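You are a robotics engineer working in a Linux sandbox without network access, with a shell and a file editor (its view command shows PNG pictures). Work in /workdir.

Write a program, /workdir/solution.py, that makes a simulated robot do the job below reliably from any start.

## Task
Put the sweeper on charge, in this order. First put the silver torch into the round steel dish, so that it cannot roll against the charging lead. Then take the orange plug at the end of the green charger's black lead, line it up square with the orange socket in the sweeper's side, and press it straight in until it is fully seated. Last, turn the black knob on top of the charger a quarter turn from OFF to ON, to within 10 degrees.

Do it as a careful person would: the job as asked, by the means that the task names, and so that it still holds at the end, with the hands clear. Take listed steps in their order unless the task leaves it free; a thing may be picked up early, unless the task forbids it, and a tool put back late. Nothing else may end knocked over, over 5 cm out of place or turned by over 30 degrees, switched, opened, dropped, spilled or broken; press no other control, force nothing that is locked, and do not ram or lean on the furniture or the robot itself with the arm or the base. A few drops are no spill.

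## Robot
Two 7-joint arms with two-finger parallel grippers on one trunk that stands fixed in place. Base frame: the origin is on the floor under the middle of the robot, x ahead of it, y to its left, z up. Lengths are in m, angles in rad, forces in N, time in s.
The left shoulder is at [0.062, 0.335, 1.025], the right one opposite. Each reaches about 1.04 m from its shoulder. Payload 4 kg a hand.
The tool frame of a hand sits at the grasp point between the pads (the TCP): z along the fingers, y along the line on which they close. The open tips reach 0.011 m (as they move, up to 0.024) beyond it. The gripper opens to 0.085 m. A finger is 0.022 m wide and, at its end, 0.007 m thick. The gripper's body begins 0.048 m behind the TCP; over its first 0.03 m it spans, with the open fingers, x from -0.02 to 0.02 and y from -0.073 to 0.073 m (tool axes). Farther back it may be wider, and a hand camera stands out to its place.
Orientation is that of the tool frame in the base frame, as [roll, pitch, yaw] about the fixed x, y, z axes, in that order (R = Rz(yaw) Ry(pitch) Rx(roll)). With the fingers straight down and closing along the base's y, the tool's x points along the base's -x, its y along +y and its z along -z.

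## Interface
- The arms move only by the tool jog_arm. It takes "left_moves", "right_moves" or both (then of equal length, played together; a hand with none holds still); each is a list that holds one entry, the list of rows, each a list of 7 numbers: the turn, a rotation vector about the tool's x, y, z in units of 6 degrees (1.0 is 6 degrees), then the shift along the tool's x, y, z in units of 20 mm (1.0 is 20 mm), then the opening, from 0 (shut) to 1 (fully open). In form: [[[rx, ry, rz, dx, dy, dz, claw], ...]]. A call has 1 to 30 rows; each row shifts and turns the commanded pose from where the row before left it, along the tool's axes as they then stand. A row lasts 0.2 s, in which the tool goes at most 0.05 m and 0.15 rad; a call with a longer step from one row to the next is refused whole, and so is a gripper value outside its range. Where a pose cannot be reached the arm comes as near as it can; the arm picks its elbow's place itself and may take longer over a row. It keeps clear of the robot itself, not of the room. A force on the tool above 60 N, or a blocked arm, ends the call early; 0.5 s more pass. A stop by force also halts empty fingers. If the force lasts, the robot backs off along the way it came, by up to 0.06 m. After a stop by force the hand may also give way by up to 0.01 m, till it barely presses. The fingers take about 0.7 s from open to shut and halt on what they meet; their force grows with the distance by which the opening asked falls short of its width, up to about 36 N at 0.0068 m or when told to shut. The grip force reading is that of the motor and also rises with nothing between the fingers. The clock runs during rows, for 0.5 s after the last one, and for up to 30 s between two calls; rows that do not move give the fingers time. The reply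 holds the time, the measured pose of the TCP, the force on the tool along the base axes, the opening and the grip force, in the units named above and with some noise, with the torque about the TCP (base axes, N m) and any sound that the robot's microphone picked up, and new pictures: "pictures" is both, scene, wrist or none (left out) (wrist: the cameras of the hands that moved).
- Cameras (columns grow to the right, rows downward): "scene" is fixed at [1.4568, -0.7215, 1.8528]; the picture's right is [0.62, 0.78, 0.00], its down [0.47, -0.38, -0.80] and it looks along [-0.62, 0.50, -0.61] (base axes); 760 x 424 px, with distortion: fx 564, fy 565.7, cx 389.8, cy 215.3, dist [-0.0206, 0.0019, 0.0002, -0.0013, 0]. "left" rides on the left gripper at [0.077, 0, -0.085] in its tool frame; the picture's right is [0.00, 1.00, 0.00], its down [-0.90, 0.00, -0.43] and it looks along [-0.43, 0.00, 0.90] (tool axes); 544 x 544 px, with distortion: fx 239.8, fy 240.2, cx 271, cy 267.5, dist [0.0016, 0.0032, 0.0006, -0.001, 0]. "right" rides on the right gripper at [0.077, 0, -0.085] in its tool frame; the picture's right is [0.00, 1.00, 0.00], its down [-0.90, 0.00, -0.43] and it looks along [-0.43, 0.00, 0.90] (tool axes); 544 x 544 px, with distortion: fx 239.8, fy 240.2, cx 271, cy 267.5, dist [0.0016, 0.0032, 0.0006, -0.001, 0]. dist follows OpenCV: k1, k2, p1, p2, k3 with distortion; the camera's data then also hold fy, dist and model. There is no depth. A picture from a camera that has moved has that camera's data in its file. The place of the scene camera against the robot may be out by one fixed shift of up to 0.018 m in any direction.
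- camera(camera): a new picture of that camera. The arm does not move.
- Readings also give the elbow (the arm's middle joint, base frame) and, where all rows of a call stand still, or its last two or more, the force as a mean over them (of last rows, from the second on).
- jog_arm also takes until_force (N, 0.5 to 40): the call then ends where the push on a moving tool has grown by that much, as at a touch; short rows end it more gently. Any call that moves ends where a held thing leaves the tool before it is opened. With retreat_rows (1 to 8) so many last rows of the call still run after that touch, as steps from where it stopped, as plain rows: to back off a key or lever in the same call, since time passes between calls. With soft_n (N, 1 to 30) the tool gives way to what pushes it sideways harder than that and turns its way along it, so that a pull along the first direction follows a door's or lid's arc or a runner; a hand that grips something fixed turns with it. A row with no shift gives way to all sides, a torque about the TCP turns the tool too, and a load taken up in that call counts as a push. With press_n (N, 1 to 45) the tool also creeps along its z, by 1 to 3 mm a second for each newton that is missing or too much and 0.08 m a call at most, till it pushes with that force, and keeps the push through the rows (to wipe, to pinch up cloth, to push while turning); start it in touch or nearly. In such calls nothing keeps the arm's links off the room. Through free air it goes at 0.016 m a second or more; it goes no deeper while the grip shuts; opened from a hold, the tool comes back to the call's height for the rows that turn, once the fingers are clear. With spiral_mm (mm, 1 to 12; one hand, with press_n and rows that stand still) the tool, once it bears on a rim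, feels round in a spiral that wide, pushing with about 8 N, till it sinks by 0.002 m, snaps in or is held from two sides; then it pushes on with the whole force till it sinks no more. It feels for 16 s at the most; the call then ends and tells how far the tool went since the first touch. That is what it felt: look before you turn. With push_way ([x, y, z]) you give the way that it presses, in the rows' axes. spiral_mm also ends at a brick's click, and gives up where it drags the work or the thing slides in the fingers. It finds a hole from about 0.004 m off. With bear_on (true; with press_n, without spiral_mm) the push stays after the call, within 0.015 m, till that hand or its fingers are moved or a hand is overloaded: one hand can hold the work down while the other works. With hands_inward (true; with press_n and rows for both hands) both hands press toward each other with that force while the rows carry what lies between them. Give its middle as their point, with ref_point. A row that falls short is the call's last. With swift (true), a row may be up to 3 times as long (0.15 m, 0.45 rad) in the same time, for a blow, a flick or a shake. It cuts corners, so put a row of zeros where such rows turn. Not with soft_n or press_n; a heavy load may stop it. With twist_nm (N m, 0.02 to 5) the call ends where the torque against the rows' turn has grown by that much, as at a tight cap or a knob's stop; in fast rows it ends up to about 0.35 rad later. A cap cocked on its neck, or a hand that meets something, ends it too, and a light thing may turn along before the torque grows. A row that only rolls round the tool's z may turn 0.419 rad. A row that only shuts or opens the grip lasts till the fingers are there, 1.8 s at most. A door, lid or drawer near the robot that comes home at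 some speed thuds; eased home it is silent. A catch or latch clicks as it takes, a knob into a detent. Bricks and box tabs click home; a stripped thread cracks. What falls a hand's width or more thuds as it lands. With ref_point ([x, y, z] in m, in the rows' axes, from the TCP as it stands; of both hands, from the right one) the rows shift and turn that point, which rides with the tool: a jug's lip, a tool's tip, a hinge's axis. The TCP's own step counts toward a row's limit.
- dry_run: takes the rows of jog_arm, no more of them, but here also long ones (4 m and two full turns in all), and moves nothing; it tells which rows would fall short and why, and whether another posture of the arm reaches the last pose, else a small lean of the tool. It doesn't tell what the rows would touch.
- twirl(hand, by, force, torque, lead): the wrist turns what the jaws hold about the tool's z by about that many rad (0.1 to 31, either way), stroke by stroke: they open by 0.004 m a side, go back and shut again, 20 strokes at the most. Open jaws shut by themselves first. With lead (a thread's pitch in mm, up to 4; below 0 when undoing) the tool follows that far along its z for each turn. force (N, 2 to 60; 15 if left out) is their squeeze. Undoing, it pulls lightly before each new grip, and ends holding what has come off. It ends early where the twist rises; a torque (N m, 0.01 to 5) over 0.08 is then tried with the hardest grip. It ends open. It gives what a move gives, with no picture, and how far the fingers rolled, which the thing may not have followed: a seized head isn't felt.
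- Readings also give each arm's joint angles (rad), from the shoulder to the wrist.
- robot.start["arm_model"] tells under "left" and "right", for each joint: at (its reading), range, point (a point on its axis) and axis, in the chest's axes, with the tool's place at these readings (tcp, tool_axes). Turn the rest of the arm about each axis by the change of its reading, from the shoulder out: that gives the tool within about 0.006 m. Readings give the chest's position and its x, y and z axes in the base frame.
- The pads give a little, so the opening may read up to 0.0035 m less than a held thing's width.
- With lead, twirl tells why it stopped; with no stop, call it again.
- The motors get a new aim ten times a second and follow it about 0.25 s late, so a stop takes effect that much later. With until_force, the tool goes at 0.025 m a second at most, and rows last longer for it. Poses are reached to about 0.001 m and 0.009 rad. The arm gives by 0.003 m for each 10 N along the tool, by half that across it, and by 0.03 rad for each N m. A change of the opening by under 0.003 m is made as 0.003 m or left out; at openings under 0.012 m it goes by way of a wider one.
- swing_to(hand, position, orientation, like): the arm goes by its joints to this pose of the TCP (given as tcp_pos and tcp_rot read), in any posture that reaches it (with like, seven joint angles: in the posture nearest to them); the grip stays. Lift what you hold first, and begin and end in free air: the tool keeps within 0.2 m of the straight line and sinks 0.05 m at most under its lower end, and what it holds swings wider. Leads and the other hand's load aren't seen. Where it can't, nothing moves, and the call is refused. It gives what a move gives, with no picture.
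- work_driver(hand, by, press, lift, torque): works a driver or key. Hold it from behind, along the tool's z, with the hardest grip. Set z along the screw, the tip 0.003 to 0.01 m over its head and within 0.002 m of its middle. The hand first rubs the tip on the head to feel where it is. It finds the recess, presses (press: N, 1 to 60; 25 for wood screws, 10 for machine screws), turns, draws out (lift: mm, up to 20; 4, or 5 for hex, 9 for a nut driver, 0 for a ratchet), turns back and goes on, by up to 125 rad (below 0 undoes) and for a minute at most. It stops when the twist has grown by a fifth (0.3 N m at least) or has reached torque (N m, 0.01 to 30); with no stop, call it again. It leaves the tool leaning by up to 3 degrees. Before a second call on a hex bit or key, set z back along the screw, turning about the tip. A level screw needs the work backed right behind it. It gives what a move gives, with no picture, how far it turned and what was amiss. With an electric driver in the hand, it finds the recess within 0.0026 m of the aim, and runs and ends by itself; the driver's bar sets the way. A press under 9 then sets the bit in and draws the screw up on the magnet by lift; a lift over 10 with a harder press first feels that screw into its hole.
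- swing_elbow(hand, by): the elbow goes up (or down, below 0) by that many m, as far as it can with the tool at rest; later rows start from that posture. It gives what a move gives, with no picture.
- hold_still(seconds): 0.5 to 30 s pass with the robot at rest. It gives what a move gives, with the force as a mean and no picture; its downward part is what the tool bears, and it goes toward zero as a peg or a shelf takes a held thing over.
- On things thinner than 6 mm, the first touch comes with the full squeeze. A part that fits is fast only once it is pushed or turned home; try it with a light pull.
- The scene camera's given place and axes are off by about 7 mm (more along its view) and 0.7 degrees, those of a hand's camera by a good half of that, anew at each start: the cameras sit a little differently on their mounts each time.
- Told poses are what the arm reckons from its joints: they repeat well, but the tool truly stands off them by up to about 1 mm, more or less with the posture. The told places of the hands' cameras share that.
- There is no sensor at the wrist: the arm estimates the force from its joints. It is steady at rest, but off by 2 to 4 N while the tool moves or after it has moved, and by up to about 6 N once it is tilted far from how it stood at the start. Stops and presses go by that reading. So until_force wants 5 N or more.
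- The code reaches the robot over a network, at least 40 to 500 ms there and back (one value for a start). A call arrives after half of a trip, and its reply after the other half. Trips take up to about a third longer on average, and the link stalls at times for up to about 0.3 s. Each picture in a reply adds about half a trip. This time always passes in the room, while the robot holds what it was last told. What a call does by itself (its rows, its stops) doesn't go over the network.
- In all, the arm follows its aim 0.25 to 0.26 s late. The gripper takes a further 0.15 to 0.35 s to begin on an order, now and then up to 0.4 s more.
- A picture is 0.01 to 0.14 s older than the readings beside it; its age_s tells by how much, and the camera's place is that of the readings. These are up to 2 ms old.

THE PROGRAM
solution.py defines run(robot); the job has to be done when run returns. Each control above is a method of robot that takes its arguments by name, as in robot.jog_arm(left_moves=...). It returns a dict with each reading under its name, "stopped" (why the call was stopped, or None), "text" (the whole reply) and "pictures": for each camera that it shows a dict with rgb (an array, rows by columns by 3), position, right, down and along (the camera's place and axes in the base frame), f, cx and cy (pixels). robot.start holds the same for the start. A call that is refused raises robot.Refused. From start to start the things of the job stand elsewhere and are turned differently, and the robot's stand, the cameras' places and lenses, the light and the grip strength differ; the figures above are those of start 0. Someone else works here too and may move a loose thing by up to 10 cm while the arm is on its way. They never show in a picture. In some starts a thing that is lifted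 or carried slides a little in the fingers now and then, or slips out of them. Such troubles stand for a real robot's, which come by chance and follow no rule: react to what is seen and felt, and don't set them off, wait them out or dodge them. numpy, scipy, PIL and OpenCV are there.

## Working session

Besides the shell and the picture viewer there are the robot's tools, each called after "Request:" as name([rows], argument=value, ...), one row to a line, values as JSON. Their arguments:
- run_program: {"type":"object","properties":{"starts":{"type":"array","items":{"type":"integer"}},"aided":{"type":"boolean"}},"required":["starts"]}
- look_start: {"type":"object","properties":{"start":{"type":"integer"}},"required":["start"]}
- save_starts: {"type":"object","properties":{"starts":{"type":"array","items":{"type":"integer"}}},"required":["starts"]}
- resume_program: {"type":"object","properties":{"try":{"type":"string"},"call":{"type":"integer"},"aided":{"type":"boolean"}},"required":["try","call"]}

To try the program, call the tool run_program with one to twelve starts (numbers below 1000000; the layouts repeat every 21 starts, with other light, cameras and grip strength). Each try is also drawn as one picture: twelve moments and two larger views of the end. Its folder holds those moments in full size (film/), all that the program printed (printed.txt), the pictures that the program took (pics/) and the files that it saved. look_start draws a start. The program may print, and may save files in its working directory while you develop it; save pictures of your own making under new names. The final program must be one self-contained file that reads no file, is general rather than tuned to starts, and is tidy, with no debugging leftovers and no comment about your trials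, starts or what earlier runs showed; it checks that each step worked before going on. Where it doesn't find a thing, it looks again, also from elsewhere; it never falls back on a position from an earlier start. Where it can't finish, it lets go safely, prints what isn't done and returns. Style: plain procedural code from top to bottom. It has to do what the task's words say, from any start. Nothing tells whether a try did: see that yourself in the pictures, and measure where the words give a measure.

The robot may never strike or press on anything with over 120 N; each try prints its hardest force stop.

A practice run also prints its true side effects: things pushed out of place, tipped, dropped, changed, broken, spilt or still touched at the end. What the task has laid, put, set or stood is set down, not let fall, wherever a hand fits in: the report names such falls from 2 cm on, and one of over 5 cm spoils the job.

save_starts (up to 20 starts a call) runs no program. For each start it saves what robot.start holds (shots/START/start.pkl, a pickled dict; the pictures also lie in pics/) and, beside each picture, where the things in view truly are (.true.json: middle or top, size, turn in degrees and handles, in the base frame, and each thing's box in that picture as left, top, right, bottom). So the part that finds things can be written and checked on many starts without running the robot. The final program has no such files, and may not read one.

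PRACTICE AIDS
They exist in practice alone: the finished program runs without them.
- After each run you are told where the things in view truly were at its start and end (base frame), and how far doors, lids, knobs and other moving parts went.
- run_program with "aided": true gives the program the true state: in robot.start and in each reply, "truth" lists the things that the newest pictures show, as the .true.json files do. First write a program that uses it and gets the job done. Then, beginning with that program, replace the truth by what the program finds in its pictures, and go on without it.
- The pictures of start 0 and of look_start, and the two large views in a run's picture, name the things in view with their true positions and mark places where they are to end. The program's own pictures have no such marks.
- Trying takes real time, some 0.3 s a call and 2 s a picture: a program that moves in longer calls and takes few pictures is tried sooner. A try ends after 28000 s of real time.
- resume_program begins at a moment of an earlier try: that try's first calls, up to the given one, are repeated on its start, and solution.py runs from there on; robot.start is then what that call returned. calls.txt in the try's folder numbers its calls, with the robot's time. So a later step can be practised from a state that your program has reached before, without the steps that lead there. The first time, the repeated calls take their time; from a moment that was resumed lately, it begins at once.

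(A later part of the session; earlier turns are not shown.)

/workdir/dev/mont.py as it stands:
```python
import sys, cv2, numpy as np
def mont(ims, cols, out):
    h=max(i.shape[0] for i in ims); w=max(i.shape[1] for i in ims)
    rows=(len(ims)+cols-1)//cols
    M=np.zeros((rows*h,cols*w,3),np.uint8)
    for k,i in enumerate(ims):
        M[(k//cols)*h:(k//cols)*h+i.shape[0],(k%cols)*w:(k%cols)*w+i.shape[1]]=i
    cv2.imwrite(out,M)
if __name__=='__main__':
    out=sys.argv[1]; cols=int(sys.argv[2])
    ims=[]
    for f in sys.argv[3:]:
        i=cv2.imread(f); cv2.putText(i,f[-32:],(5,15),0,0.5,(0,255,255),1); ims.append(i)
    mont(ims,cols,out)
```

View /workdir/dev/m1.png

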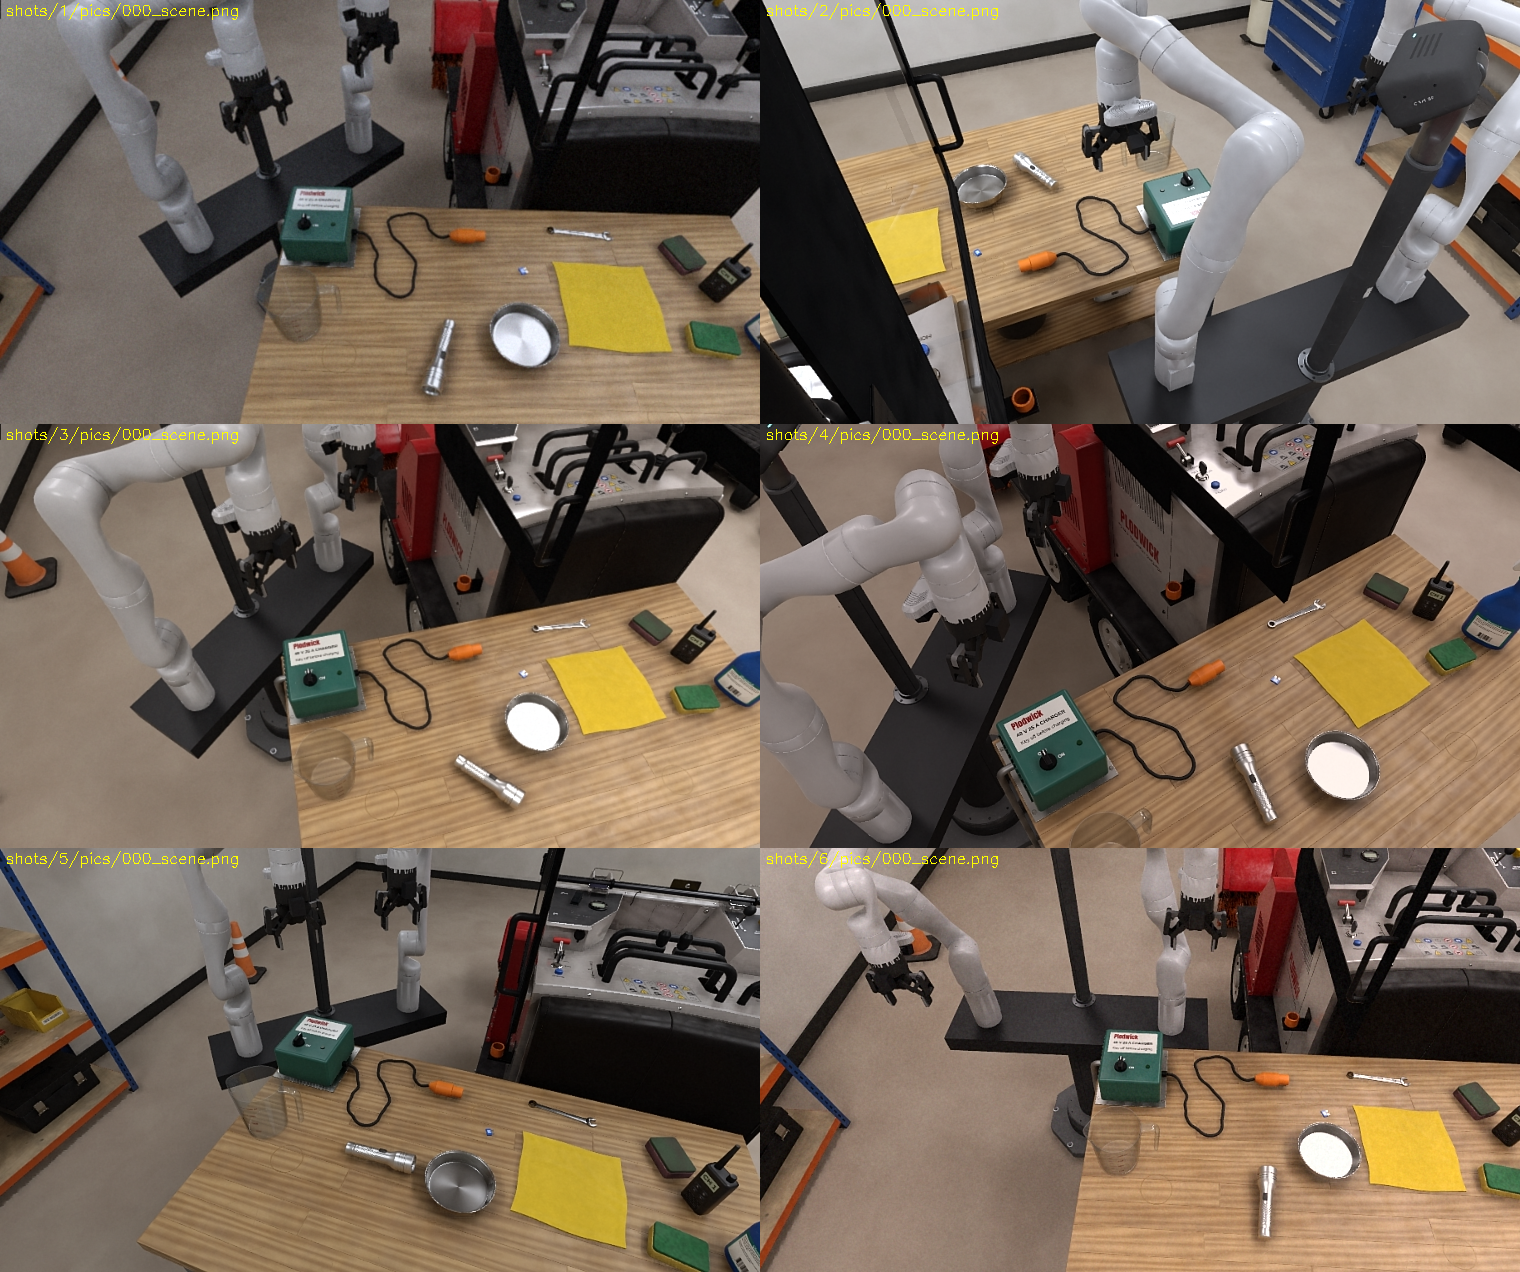

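View /workdir/dev/m2.png

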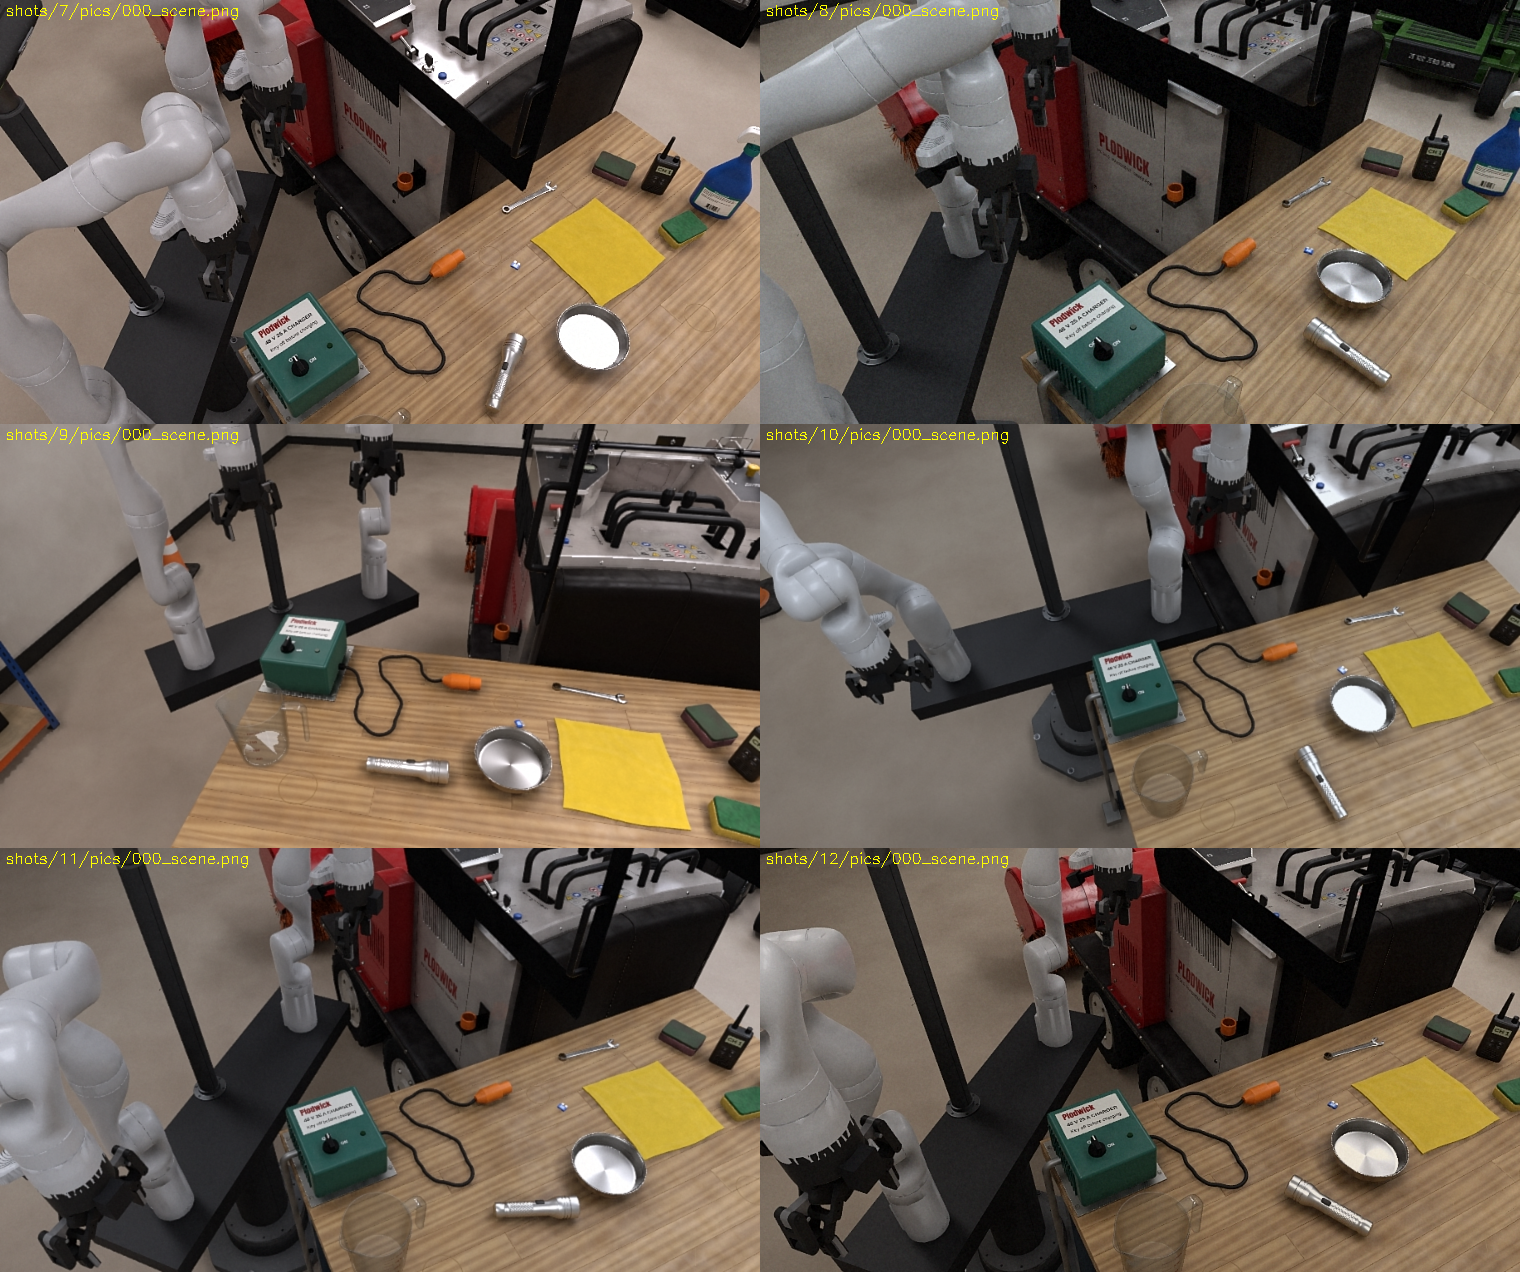

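View /workdir/dev/m3.png

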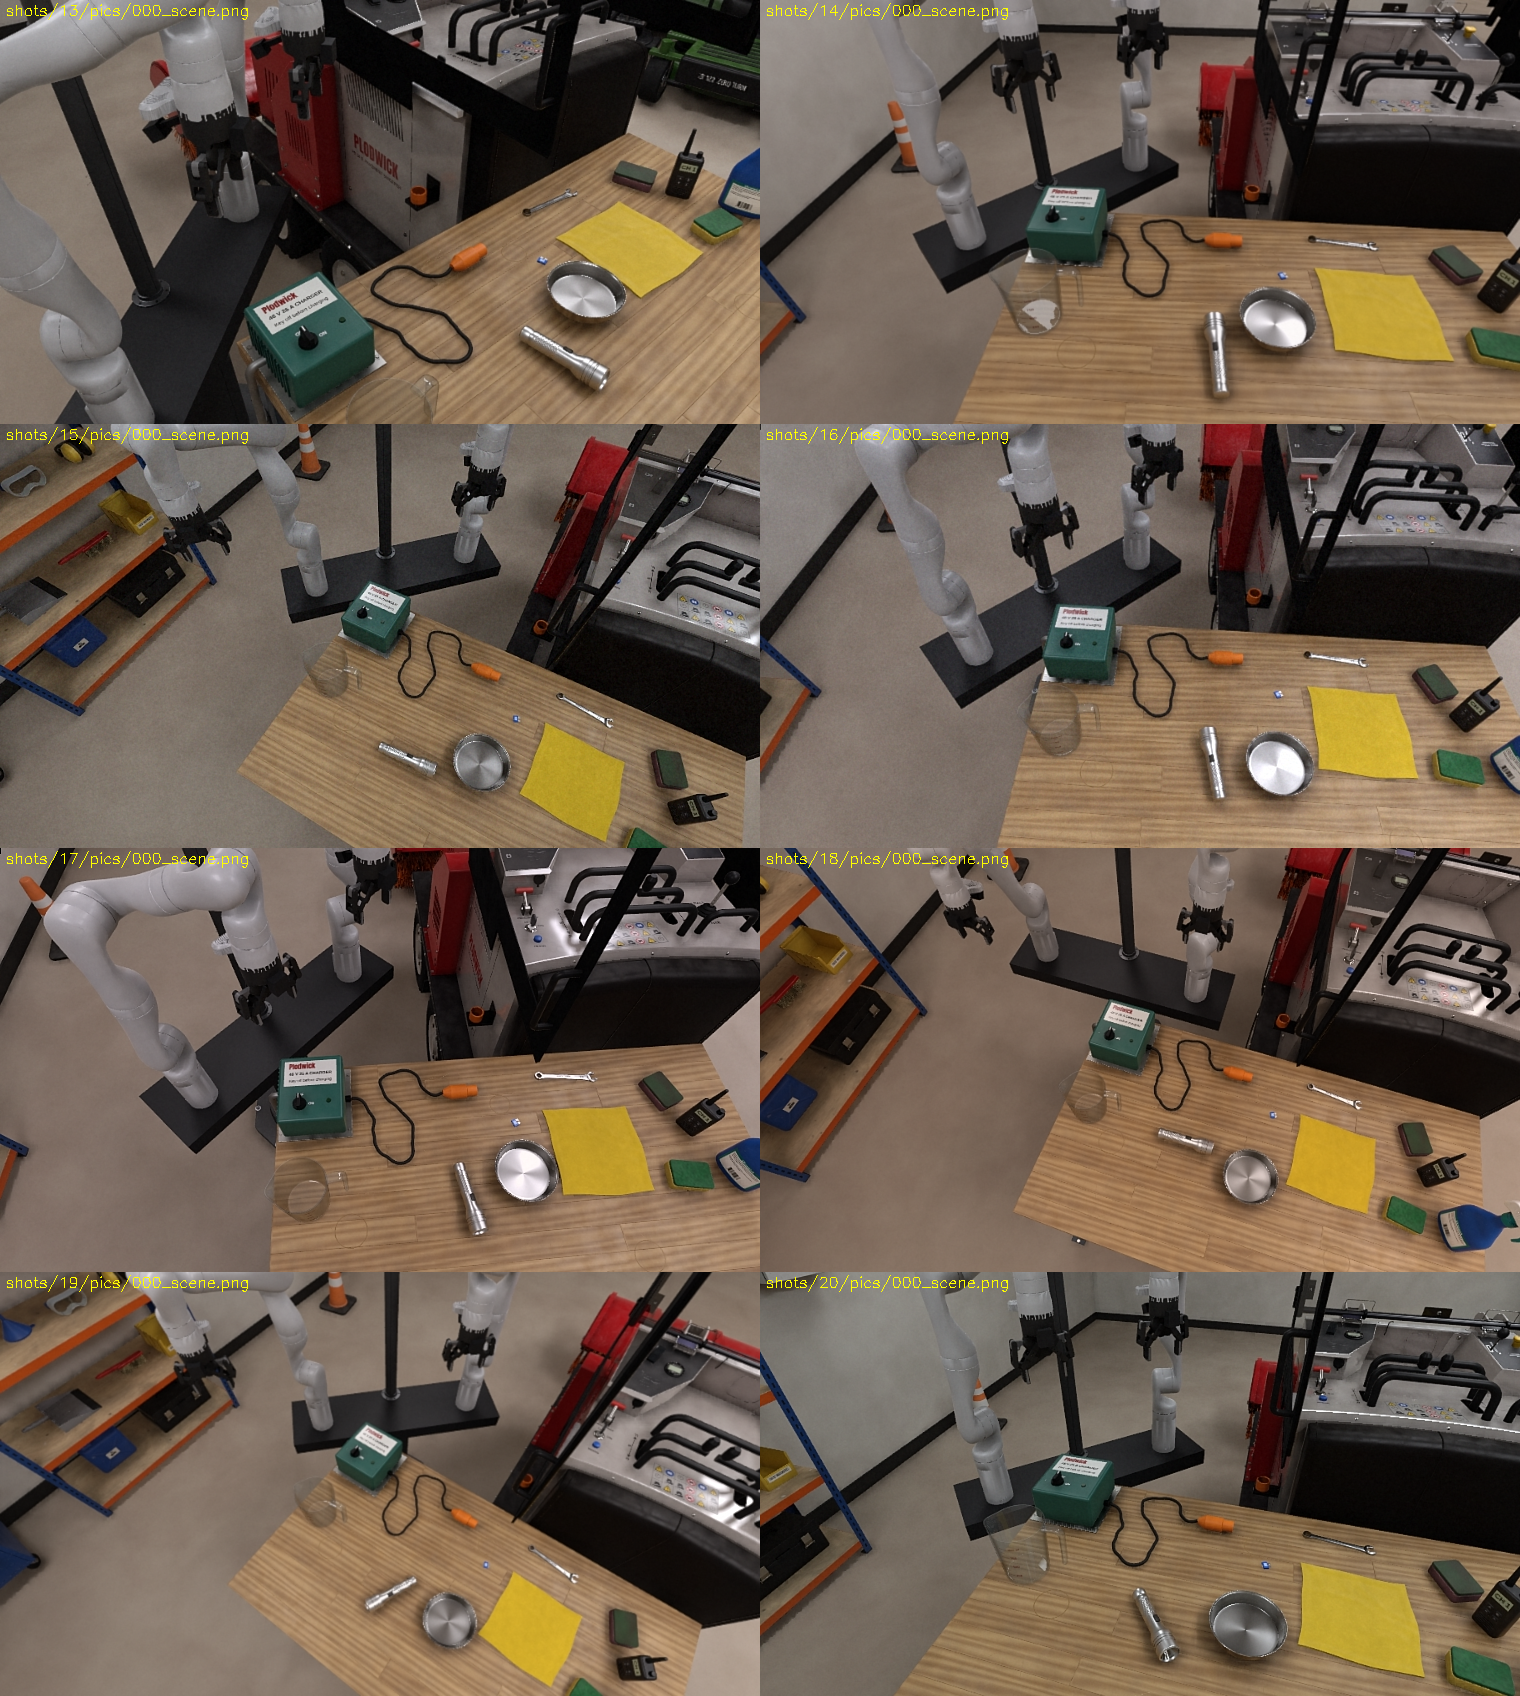

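```bash
cd /workdir; cat > dev/tab.py <<'E'
import json,pickle,numpy as np
for s in range(0,24):
    T={}
    for c in ('scene','left','right'):
        for t in json.load(open(f'shots/{s}/pics/000_{c}.true.json'))['things']: T.setdefault(t['name'],t)
    st=pickle.load(open(f'shots/{s}/start.pkl','rb'))
    print(s,'L',st['left_tcp_pos'],st['left_tcp_rot'],'R',st['right_tcp_pos'],st['right_tcp_rot'],'chest',st['chest position'], 'f',st['pictures']['left']['f'],st['pictures']['left']['rgb'].shape)
    for n in ['torch','steel parts dish','orange charge plug','orange charge socket','charger switch']:
        t=T.get(n)
        if t: print('    ',n[:20].ljust(20),t['centre'],t.get('yaw'),t.get('size'),t.get('handles',''),t.get('foot_top_z',''))
E
python3 dev/tab.py
```

```text
0 L [0.3461, 0.1475, 1.246] [3.142, 0.0, -3.14] R [0.3313, -0.1775, 1.2457] [3.141, -0.002, -3.142] chest [-0.0, 0.0, 1.0247] f 239.8 (544, 544, 3)
     torch                [0.902, -0.158, 0.922] -56.0 [0.167, 0.044, 0.044] [[0.888, -0.139, 0.918]] [0.9, 0.944]
     steel parts dish     [0.969, 0.003, 0.921] -49.0 [0.15, 0.146, 0.042]  [0.9, 0.942]
     orange charge plug   [0.725, 0.074, 0.918] -45.0 [0.037, 0.037, 0.09]  [0.899, 0.938]
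     orange charge socket [0.603, 0.37, 0.859] -45.0 [0.052, 0.078, 0.062]  [0.828, 0.89]
     charger switch       [0.466, -0.247, 1.01] None None [[0.467, -0.247, 1.016]] 
1 L [0.3244, 0.1905, 1.2455] [3.141, -0.002, 3.142] R [0.3497, -0.1408, 1.2462] [-3.141, 0.0, 3.14] chest [0.0, 0.0001, 1.0246] f 239.8 (544, 544, 3)
     torch                [0.863, -0.105, 0.922] -62.0 [0.167, 0.044, 0.044] [[0.851, -0.084, 0.918]] [0.9, 0.944]
     steel parts dish     [0.959, 0.055, 0.921] 44.0 [0.15, 0.146, 0.042]  [0.9, 0.942]
     orange charge plug   [0.689, 0.18, 0.918] -45.0 [0.037, 0.037, 0.09]  [0.899, 0.938]
     orange charge socket [0.568, 0.476, 0.859] -45.0 [0.052, 0.078, 0.062]  [0.828, 0.89]
     charger switch       [0.431, -0.141, 1.01] None None [[0.431, -0.141, 1.016]] 
2 L [0.2789, 0.3647, 1.2457] [3.142, -0.002, 3.14] R [0.3735, -0.3349, 1.1296] [-3.141, 0.0, -3.14] chest [-0.0001, -0.0002, 1.0248] f 239.8 (544, 544, 3)
     torch                [0.675, 0.497, 0.922] 26.0 [0.167, 0.044, 0.044] [[0.654, 0.486, 0.918]] [0.9, 0.944]
     steel parts dish     [0.662, 0.655, 0.921] -102.0 [0.15, 0.146, 0.042]  [0.9, 0.942]
     orange charge plug   [0.36, 0.565, 0.918] 0.0 [0.037, 0.037, 0.09]  [0.899, 0.938]
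     orange charge socket [0.065, 0.688, 0.859] 0.0 [0.052, 0.078, 0.062]  [0.828, 0.89]
     charger switch       [0.404, 0.155, 1.01] None None [[0.405, 0.155, 1.016]] 
3 L [0.3408, 0.1602, 1.2462] [3.141, 0.001, -3.14] R [0.3431, -0.1521, 1.2459] [3.14, -0.002, -3.14] chest [0.0001, -0.0001, 1.025] f 239.8 (544, 544, 3)
     torch                [0.886, -0.173, 0.922] -5.0 [0.167, 0.044, 0.044] [[0.863, -0.171, 0.918]] [0.9, 0.944]
     steel parts dish     [0.926, 0.007, 0.921] -45.0 [0.15, 0.146, 0.042]  [0.9, 0.942]
     orange charge plug   [0.689, 0.109, 0.918] -45.0 [0.037, 0.037, 0.09]  [0.899, 0.938]
     orange charge socket [0.568, 0.405, 0.859] -45.0 [0.052, 0.078, 0.062]  [0.828, 0.89]
     charger switch       [0.431, -0.212, 1.01] None None [[0.431, -0.212, 1.016]] 
4 L [0.338, 0.1637, 1.2459] [-3.14, 0.0, -3.142] R [0.3416, -0.1573, 1.246] [3.142, 0.0, -3.14] chest [0.0001, 0.0, 1.0248] f 239.8 (544, 544, 3)
     torch                [0.832, -0.13, 0.922] 122.0 [0.167, 0.044, 0.044] [[0.844, -0.15, 0.918]] [0.9, 0.944]
     steel parts dish     [0.998, -0.058, 0.921] -72.0 [0.15, 0.146, 0.042]  [0.9, 0.942]
     orange charge plug   [0.689, 0.109, 0.918] -45.0 [0.037, 0.037, 0.09]  [0.899, 0.938]
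     orange charge socket [0.568, 0.405, 0.859] -45.0 [0.052, 0.078, 0.062]  [0.828, 0.89]
     charger switch       [0.431, -0.212, 1.01] None None [[0.431, -0.212, 1.016]] 
5 L [0.3511, 0.1358, 1.2465] [3.141, 0.002, -3.138] R [0.3447, -0.1508, 1.2461] [3.142, 0.0, -3.142] chest [-0.0002, -0.0001, 1.0248] f 239.8 (544, 544, 3)
     torch                [0.806, -0.141, 0.922] 45.0 [0.167, 0.044, 0.044] [[0.79, -0.158, 0.918]] [0.9, 0.944]
     steel parts dish     [0.95, -0.019, 0.921] 31.0 [0.15, 0.146, 0.042]  [0.9, 0.942]
     orange charge plug   [0.689, 0.109, 0.918] -45.0 [0.037, 0.037, 0.09]  [0.899, 0.938]
     orange charge socket [0.568, 0.405, 0.859] -45.0 [0.052, 0.078, 0.062]  [0.828, 0.89]
     charger switch       [0.431, -0.212, 1.01] None None [[0.431, -0.212, 1.016]] 
6 L [0.2633, 0.3776, 1.2464] [-3.142, 0.0, -3.14] R [0.3737, -0.3352, 1.1293] [-3.142, 0.0, 3.141] chest [-0.0001, 0.0001, 1.0247] f 239.8 (544, 544, 3)
     torch                [0.763, 0.566, 0.922] 172.0 [0.167, 0.044, 0.044] [[0.786, 0.564, 0.918]] [0.9, 0.944]
     steel parts dish     [0.631, 0.727, 0.921] -166.0 [0.15, 0.146, 0.042]  [0.9, 0.942]
     orange charge plug   [0.41, 0.615, 0.918] 0.0 [0.037, 0.037, 0.09]  [0.899, 0.938]
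     orange charge socket [0.115, 0.738, 0.859] 0.0 [0.052, 0.078, 0.062]  [0.828, 0.89]
     charger switch       [0.454, 0.205, 1.01] None None [[0.455, 0.205, 1.016]] 
7 L [0.3432, 0.154, 1.2462] [-3.14, 0.0, 3.142] R [0.341, -0.1588, 1.2464] [3.141, 0.002, 3.14] chest [-0.0002, -0.0, 1.0248] f 239.8 (544, 544, 3)
     torch                [0.829, -0.132, 0.922] 73.0 [0.167, 0.044, 0.044] [[0.823, -0.155, 0.918]] [0.9, 0.944]
     steel parts dish     [1.007, -0.035, 0.921] 142.0 [0.15, 0.146, 0.042]  [0.9, 0.942]
     orange charge plug   [0.689, 0.109, 0.918] -45.0 [0.037, 0.037, 0.09]  [0.899, 0.938]
     orange charge socket [0.568, 0.405, 0.859] -45.0 [0.052, 0.078, 0.062]  [0.828, 0.89]
     charger switch       [0.431, -0.212, 1.01] None None [[0.431, -0.212, 1.016]] 
8 L [0.3471, 0.1453, 1.2688] [-3.142, 0.0, 3.141] R [0.3419, -0.1569, 1.246] [3.142, 0.0, -3.142] chest [0.0001, -0.0, 1.025] f 239.8 (544, 544, 3)
     torch                [0.901, -0.107, 0.922] 136.0 [0.167, 0.044, 0.044] [[0.918, -0.123, 0.918]] [0.9, 0.944]
     steel parts dish     [0.952, 0.068, 0.921] -133.0 [0.15, 0.146, 0.042]  [0.9, 0.942]
     orange charge plug   [0.725, 0.144, 0.918] -45.0 [0.037, 0.037, 0.09]  [0.899, 0.938]
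     orange charge socket [0.603, 0.441, 0.859] -45.0 [0.052, 0.078, 0.062]  [0.828, 0.89]
     charger switch       [0.466, -0.176, 1.01] None None [[0.467, -0.177, 1.016]] 
9 L [0.3356, 0.1698, 1.2461] [3.141, 0.002, -3.141] R [0.3385, -0.164, 1.246] [3.141, 0.0, -3.142] chest [0.0, -0.0001, 1.0247] f 239.8 (544, 544, 3)
     torch                [0.841, -0.106, 0.922] 45.0 [0.167, 0.044, 0.044] [[0.826, -0.123, 0.918]] [0.9, 0.944]
     steel parts dish     [0.953, 0.072, 0.921] 122.0 [0.15, 0.146, 0.042]  [0.9, 0.942]
     orange charge plug   [0.725, 0.144, 0.918] -45.0 [0.037, 0.037, 0.09]  [0.899, 0.938]
     orange charge socket [0.603, 0.441, 0.859] -45.0 [0.052, 0.078, 0.062]  [0.828, 0.89]
     charger switch       [0.466, -0.176, 1.01] None None [[0.467, -0.177, 1.016]] 
10 L [0.2547, 0.3832, 1.2455] [3.141, 0.0, -3.141] R [0.3744, -0.3353, 1.1298] [3.14, 0.002, 3.138] chest [-0.0001, -0.0, 1.0248] f 239.8 (544, 544, 3)
     torch                [0.751, 0.45, 0.922] -176.0 [0.167, 0.044, 0.044] [[0.774, 0.452, 0.918]] [0.9, 0.944]
     steel parts dish     [0.616, 0.627, 0.921] 11.0 [0.15, 0.146, 0.042]  [0.9, 0.942]
     orange charge plug   [0.41, 0.515, 0.918] 0.0 [0.037, 0.037, 0.09]  [0.899, 0.938]
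     orange charge socket [0.115, 0.638, 0.859] 0.0 [0.052, 0.078, 0.062]  [0.828, 0.89]
     charger switch       [0.454, 0.105, 1.01] None None [[0.455, 0.105, 1.016]] 
11 L [0.3559, 0.1212, 1.2457] [-3.142, -0.002, 3.142] R [0.3104, -0.5743, 1.2461] [-3.142, 0.0, 3.141] chest [-0.0001, 0.0001, 1.0247] f 239.8 (544, 544, 3)
     torch                [0.841, -0.151, 0.922] 21.0 [0.167, 0.044, 0.044] [[0.819, -0.16, 0.918]] [0.9, 0.944]
     steel parts dish     [0.961, -0.008, 0.921] 145.0 [0.15, 0.146, 0.042]  [0.9, 0.942]
     orange charge plug   [0.689, 0.109, 0.918] -45.0 [0.037, 0.037, 0.09]  [0.899, 0.938]
     orange charge socket [0.568, 0.405, 0.859] -45.0 [0.052, 0.078, 0.062]  [0.828, 0.89]
     charger switch       [0.431, -0.212, 1.01] None None [[0.431, -0.212, 1.016]] 
12 L [0.3442, 0.1515, 1.246] [3.141, 0.0, -3.141] R [0.3112, -0.5734, 1.2753] [-3.138, 0.004, 3.138] chest [-0.0, -0.0001, 1.0248] f 239.8 (544, 544, 3)
     torch                [0.864, -0.144, 0.922] 162.0 [0.167, 0.044, 0.044] [[0.886, -0.151, 0.918]] [0.9, 0.944]
     steel parts dish     [0.926, 0.007, 0.921] -45.0 [0.15, 0.146, 0.042]  [0.9, 0.942]
     orange charge plug   [0.689, 0.109, 0.918] -45.0 [0.037, 0.037, 0.09]  [0.899, 0.938]
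     orange charge socket [0.568, 0.405, 0.859] -45.0 [0.052, 0.078, 0.062]  [0.828, 0.89]
     charger switch       [0.431, -0.212, 1.01] None None [[0.431, -0.212, 1.016]] 
13 L [0.3685, 0.075, 1.2461] [-3.141, 0.0, 3.142] R [0.3115, -0.2108, 1.2463] [3.142, 0.002, -3.142] chest [-0.0, -0.0001, 1.0247] f 239.8 (544, 544, 3)
     torch                [0.865, -0.19, 0.922] -36.0 [0.167, 0.044, 0.044] [[0.846, -0.177, 0.918]] [0.9, 0.944]
     steel parts dish     [0.921, -0.04, 0.921] 121.0 [0.15, 0.146, 0.042]  [0.9, 0.942]
     orange charge plug   [0.689, 0.039, 0.918] -45.0 [0.037, 0.037, 0.09]  [0.899, 0.938]
     orange charge socket [0.568, 0.335, 0.859] -45.0 [0.052, 0.078, 0.062]  [0.828, 0.89]
     charger switch       [0.431, -0.282, 1.01] None None [[0.431, -0.283, 1.016]] 
14 L [0.35, 0.1392, 1.2465] [-3.14, 0.002, -3.141] R [0.3371, -0.1679, 1.2462] [3.142, 0.0, -3.141] chest [0.0001, -0.0001, 1.0246] f 239.8 (544, 544, 3)
     torch                [0.899, -0.138, 0.922] 138.0 [0.167, 0.044, 0.044] [[0.916, -0.153, 0.918]] [0.9, 0.944]
     steel parts dish     [0.926, 0.007, 0.921] -45.0 [0.15, 0.146, 0.042]  [0.9, 0.942]
     orange charge plug   [0.689, 0.109, 0.918] -45.0 [0.037, 0.037, 0.09]  [0.899, 0.938]
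     orange charge socket [0.568, 0.405, 0.859] -45.0 [0.052, 0.078, 0.062]  [0.828, 0.89]
     charger switch       [0.431, -0.212, 1.01] None None [[0.431, -0.212, 1.016]] 
15 L [0.3422, 0.1556, 1.2458] [3.141, 0.0, 3.14] R [0.3071, -0.5779, 1.2461] [-3.14, -0.002, 3.14] chest [-0.0001, 0.0002, 1.0248] f 239.8 (544, 544, 3)
     torch                [0.87, -0.203, 0.922] 49.0 [0.167, 0.044, 0.044] [[0.856, -0.221, 0.918]] [0.9, 0.944]
     steel parts dish     [0.941, -0.019, 0.921] 130.0 [0.15, 0.146, 0.042]  [0.9, 0.942]
     orange charge plug   [0.689, 0.109, 0.918] -45.0 [0.037, 0.037, 0.09]  [0.899, 0.938]
     orange charge socket [0.568, 0.405, 0.859] -45.0 [0.052, 0.078, 0.062]  [0.828, 0.89]
     charger switch       [0.431, -0.212, 1.01] None None [[0.431, -0.212, 1.016]] 
16 L [0.3318, 0.178, 1.2461] [3.141, 0.0, 3.141] R [0.3477, -0.1438, 1.2461] [3.142, 0.002, 3.141] chest [-0.0001, 0.0001, 1.0249] f 239.8 (544, 544, 3)
     torch                [0.839, -0.092, 0.922] 144.0 [0.167, 0.044, 0.044] [[0.858, -0.105, 0.918]] [0.9, 0.944]
     steel parts dish     [0.938, 0.015, 0.921] 125.0 [0.15, 0.146, 0.042]  [0.9, 0.942]
     orange charge plug   [0.654, 0.144, 0.918] -45.0 [0.037, 0.037, 0.09]  [0.899, 0.938]
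     orange charge socket [0.532, 0.441, 0.859] -45.0 [0.052, 0.078, 0.062]  [0.828, 0.89]
     charger switch       [0.396, -0.176, 1.01] None None [[0.396, -0.177, 1.016]] 
17 L [0.3302, 0.1796, 1.2773] [-3.141, 0.0, 3.14] R [0.3474, -0.1445, 1.2463] [-3.142, 0.002, 3.141] chest [0.0001, 0.0002, 1.0249] f 239.8 (544, 544, 3)
     torch                [0.869, -0.101, 0.922] -37.0 [0.167, 0.044, 0.044] [[0.85, -0.088, 0.918]] [0.9, 0.944]
     steel parts dish     [0.938, 0.033, 0.921] 129.0 [0.15, 0.146, 0.042]  [0.9, 0.942]
     orange charge plug   [0.689, 0.109, 0.918] -45.0 [0.037, 0.037, 0.09]  [0.899, 0.938]
     orange charge socket [0.568, 0.405, 0.859] -45.0 [0.052, 0.078, 0.062]  [0.828, 0.89]
     charger switch       [0.431, -0.212, 1.01] None None [[0.431, -0.212, 1.016]] 
18 L [0.2824, 0.3628, 1.2459] [-3.142, 0.0, 3.141] R [0.3738, -0.3348, 1.1296] [3.142, 0.002, -3.139] chest [-0.0001, 0.0, 1.0247] f 239.8 (544, 544, 3)
     torch                [0.72, 0.47, 0.922] 90.0 [0.167, 0.044, 0.044] [[0.721, 0.447, 0.918]] [0.9, 0.944]
     steel parts dish     [0.767, 0.668, 0.921] -66.0 [0.15, 0.146, 0.042]  [0.9, 0.942]
     orange charge plug   [0.46, 0.565, 0.918] 0.0 [0.037, 0.037, 0.09]  [0.899, 0.938]
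     orange charge socket [0.165, 0.688, 0.859] 0.0 [0.052, 0.078, 0.062]  [0.828, 0.89]
     charger switch       [0.504, 0.155, 1.01] None None [[0.505, 0.155, 1.016]] 
19 L [0.3452, 0.1484, 1.2458] [-3.141, 0.0, -3.141] R [0.308, -0.5779, 1.2462] [-3.14, 0.0, 3.14] chest [0.0001, -0.0001, 1.0249] f 239.8 (544, 544, 3)
     torch                [0.886, -0.169, 0.922] -71.0 [0.167, 0.044, 0.044] [[0.878, -0.147, 0.918]] [0.9, 0.944]
     steel parts dish     [0.993, -0.023, 0.921] -46.0 [0.15, 0.146, 0.042]  [0.9, 0.942]
     orange charge plug   [0.689, 0.109, 0.918] -45.0 [0.037, 0.037, 0.09]  [0.899, 0.938]
     orange charge socket [0.568, 0.405, 0.859] -45.0 [0.052, 0.078, 0.062]  [0.828, 0.89]
     charger switch       [0.431, -0.212, 1.01] None None [[0.431, -0.212, 1.016]] 
20 L [0.3454, 0.1487, 1.246] [-3.141, 0.0, 3.142] R [0.3341, -0.1725, 1.246] [-3.141, 0.0, -3.142] chest [0.0, 0.0001, 1.0249] f 239.8 (544, 544, 3)
     torch                [0.863, -0.173, 0.922] -7.0 [0.167, 0.044, 0.044] [[0.839, -0.17, 0.918]] [0.9, 0.944]
     steel parts dish     [0.967, -0.02, 0.921] -132.0 [0.15, 0.146, 0.042]  [0.9, 0.942]
     orange charge plug   [0.689, 0.109, 0.918] -45.0 [0.037, 0.037, 0.09]  [0.899, 0.938]
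     orange charge socket [0.568, 0.405, 0.859] -45.0 [0.052, 0.078, 0.062]  [0.828, 0.89]
     charger switch       [0.431, -0.212, 1.01] None None [[0.431, -0.212, 1.016]] 
21 L [0.3545, 0.1246, 1.2464] [-3.14, 0.002, -3.142] R [0.3466, -0.1461, 1.2456] [-3.14, -0.002, 3.142] chest [0.0, 0.0001, 1.0249] f 239.8 (544, 544, 3)
     torch                [0.902, -0.158, 0.922] -56.0 [0.167, 0.044, 0.044] [[0.888, -0.139, 0.918]] [0.9, 0.944]
     steel parts dish     [0.969, 0.003, 0.921] -49.0 [0.15, 0.146, 0.042]  [0.9, 0.942]
     orange charge plug   [0.725, 0.074, 0.918] -45.0 [0.037, 0.037, 0.09]  [0.899, 0.938]
     orange charge socket [0.603, 0.37, 0.859] -45.0 [0.052, 0.078, 0.062]  [0.828, 0.89]
     charger switch       [0.466, -0.247, 1.01] None None [[0.467, -0.247, 1.016]] 
22 L [0.3386, 0.1634, 1.2461] [3.142, 0.0, 3.142] R [0.3556, -0.1221, 1.2734] [3.14, 0.002, -3.141] chest [0.0, 0.0001, 1.0247] f 239.8 (544, 544, 3)
     torch                [0.863, -0.105, 0.922] -62.0 [0.167, 0.044, 0.044] [[0.851, -0.084, 0.918]] [0.9, 0.944]
     steel parts dish     [0.959, 0.055, 0.921] 44.0 [0.15, 0.146, 0.042]  [0.9, 0.942]
     orange charge plug   [0.689, 0.18, 0.918] -45.0 [0.037, 0.037, 0.09]  [0.899, 0.938]
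     orange charge socket [0.568, 0.476, 0.859] -45.0 [0.052, 0.078, 0.062]  [0.828, 0.89]
     charger switch       [0.431, -0.141, 1.01] None None [[0.431, -0.141, 1.016]] 
23 L [0.2701, 0.3728, 1.2462] [-3.142, 0.002, -3.14] R [0.3737, -0.3361, 1.1293] [3.141, 0.0, 3.14] chest [-0.0, -0.0002, 1.0248] f 239.8 (544, 544, 3)
     torch                [0.675, 0.497, 0.922] 26.0 [0.167, 0.044, 0.044] [[0.654, 0.486, 0.918]] [0.9, 0.944]
     steel parts dish     [0.662, 0.655, 0.921] -102.0 [0.15, 0.146, 0.042]  [0.9, 0.942]
     orange charge plug   [0.36, 0.565, 0.918] 0.0 [0.037, 0.037, 0.09]  [0.899, 0.938]
     orange charge socket [0.065, 0.688, 0.859] 0.0 [0.052, 0.078, 0.062]  [0.828, 0.89]
     charger switch       [0.404, 0.155, 1.01] None None [[0.405, 0.155, 1.016]] 
```

```bash
cd /workdir; python3 - <<'E'
import cv2
for s in (8,7,13,2):
    i=cv2.imread(f'shots/{s}/pics/000_scene.png')
    cv2.imwrite(f'dev/big{s}.png',cv2.resize(i,None,fx=2,fy=2,interpolation=cv2.INTER_CUBIC))
E
python3 dev/mont.py dev/m1.png 3 shots/{2,6,10,18,1,16}/pics/000_left.png
```

```text
(no output)
```

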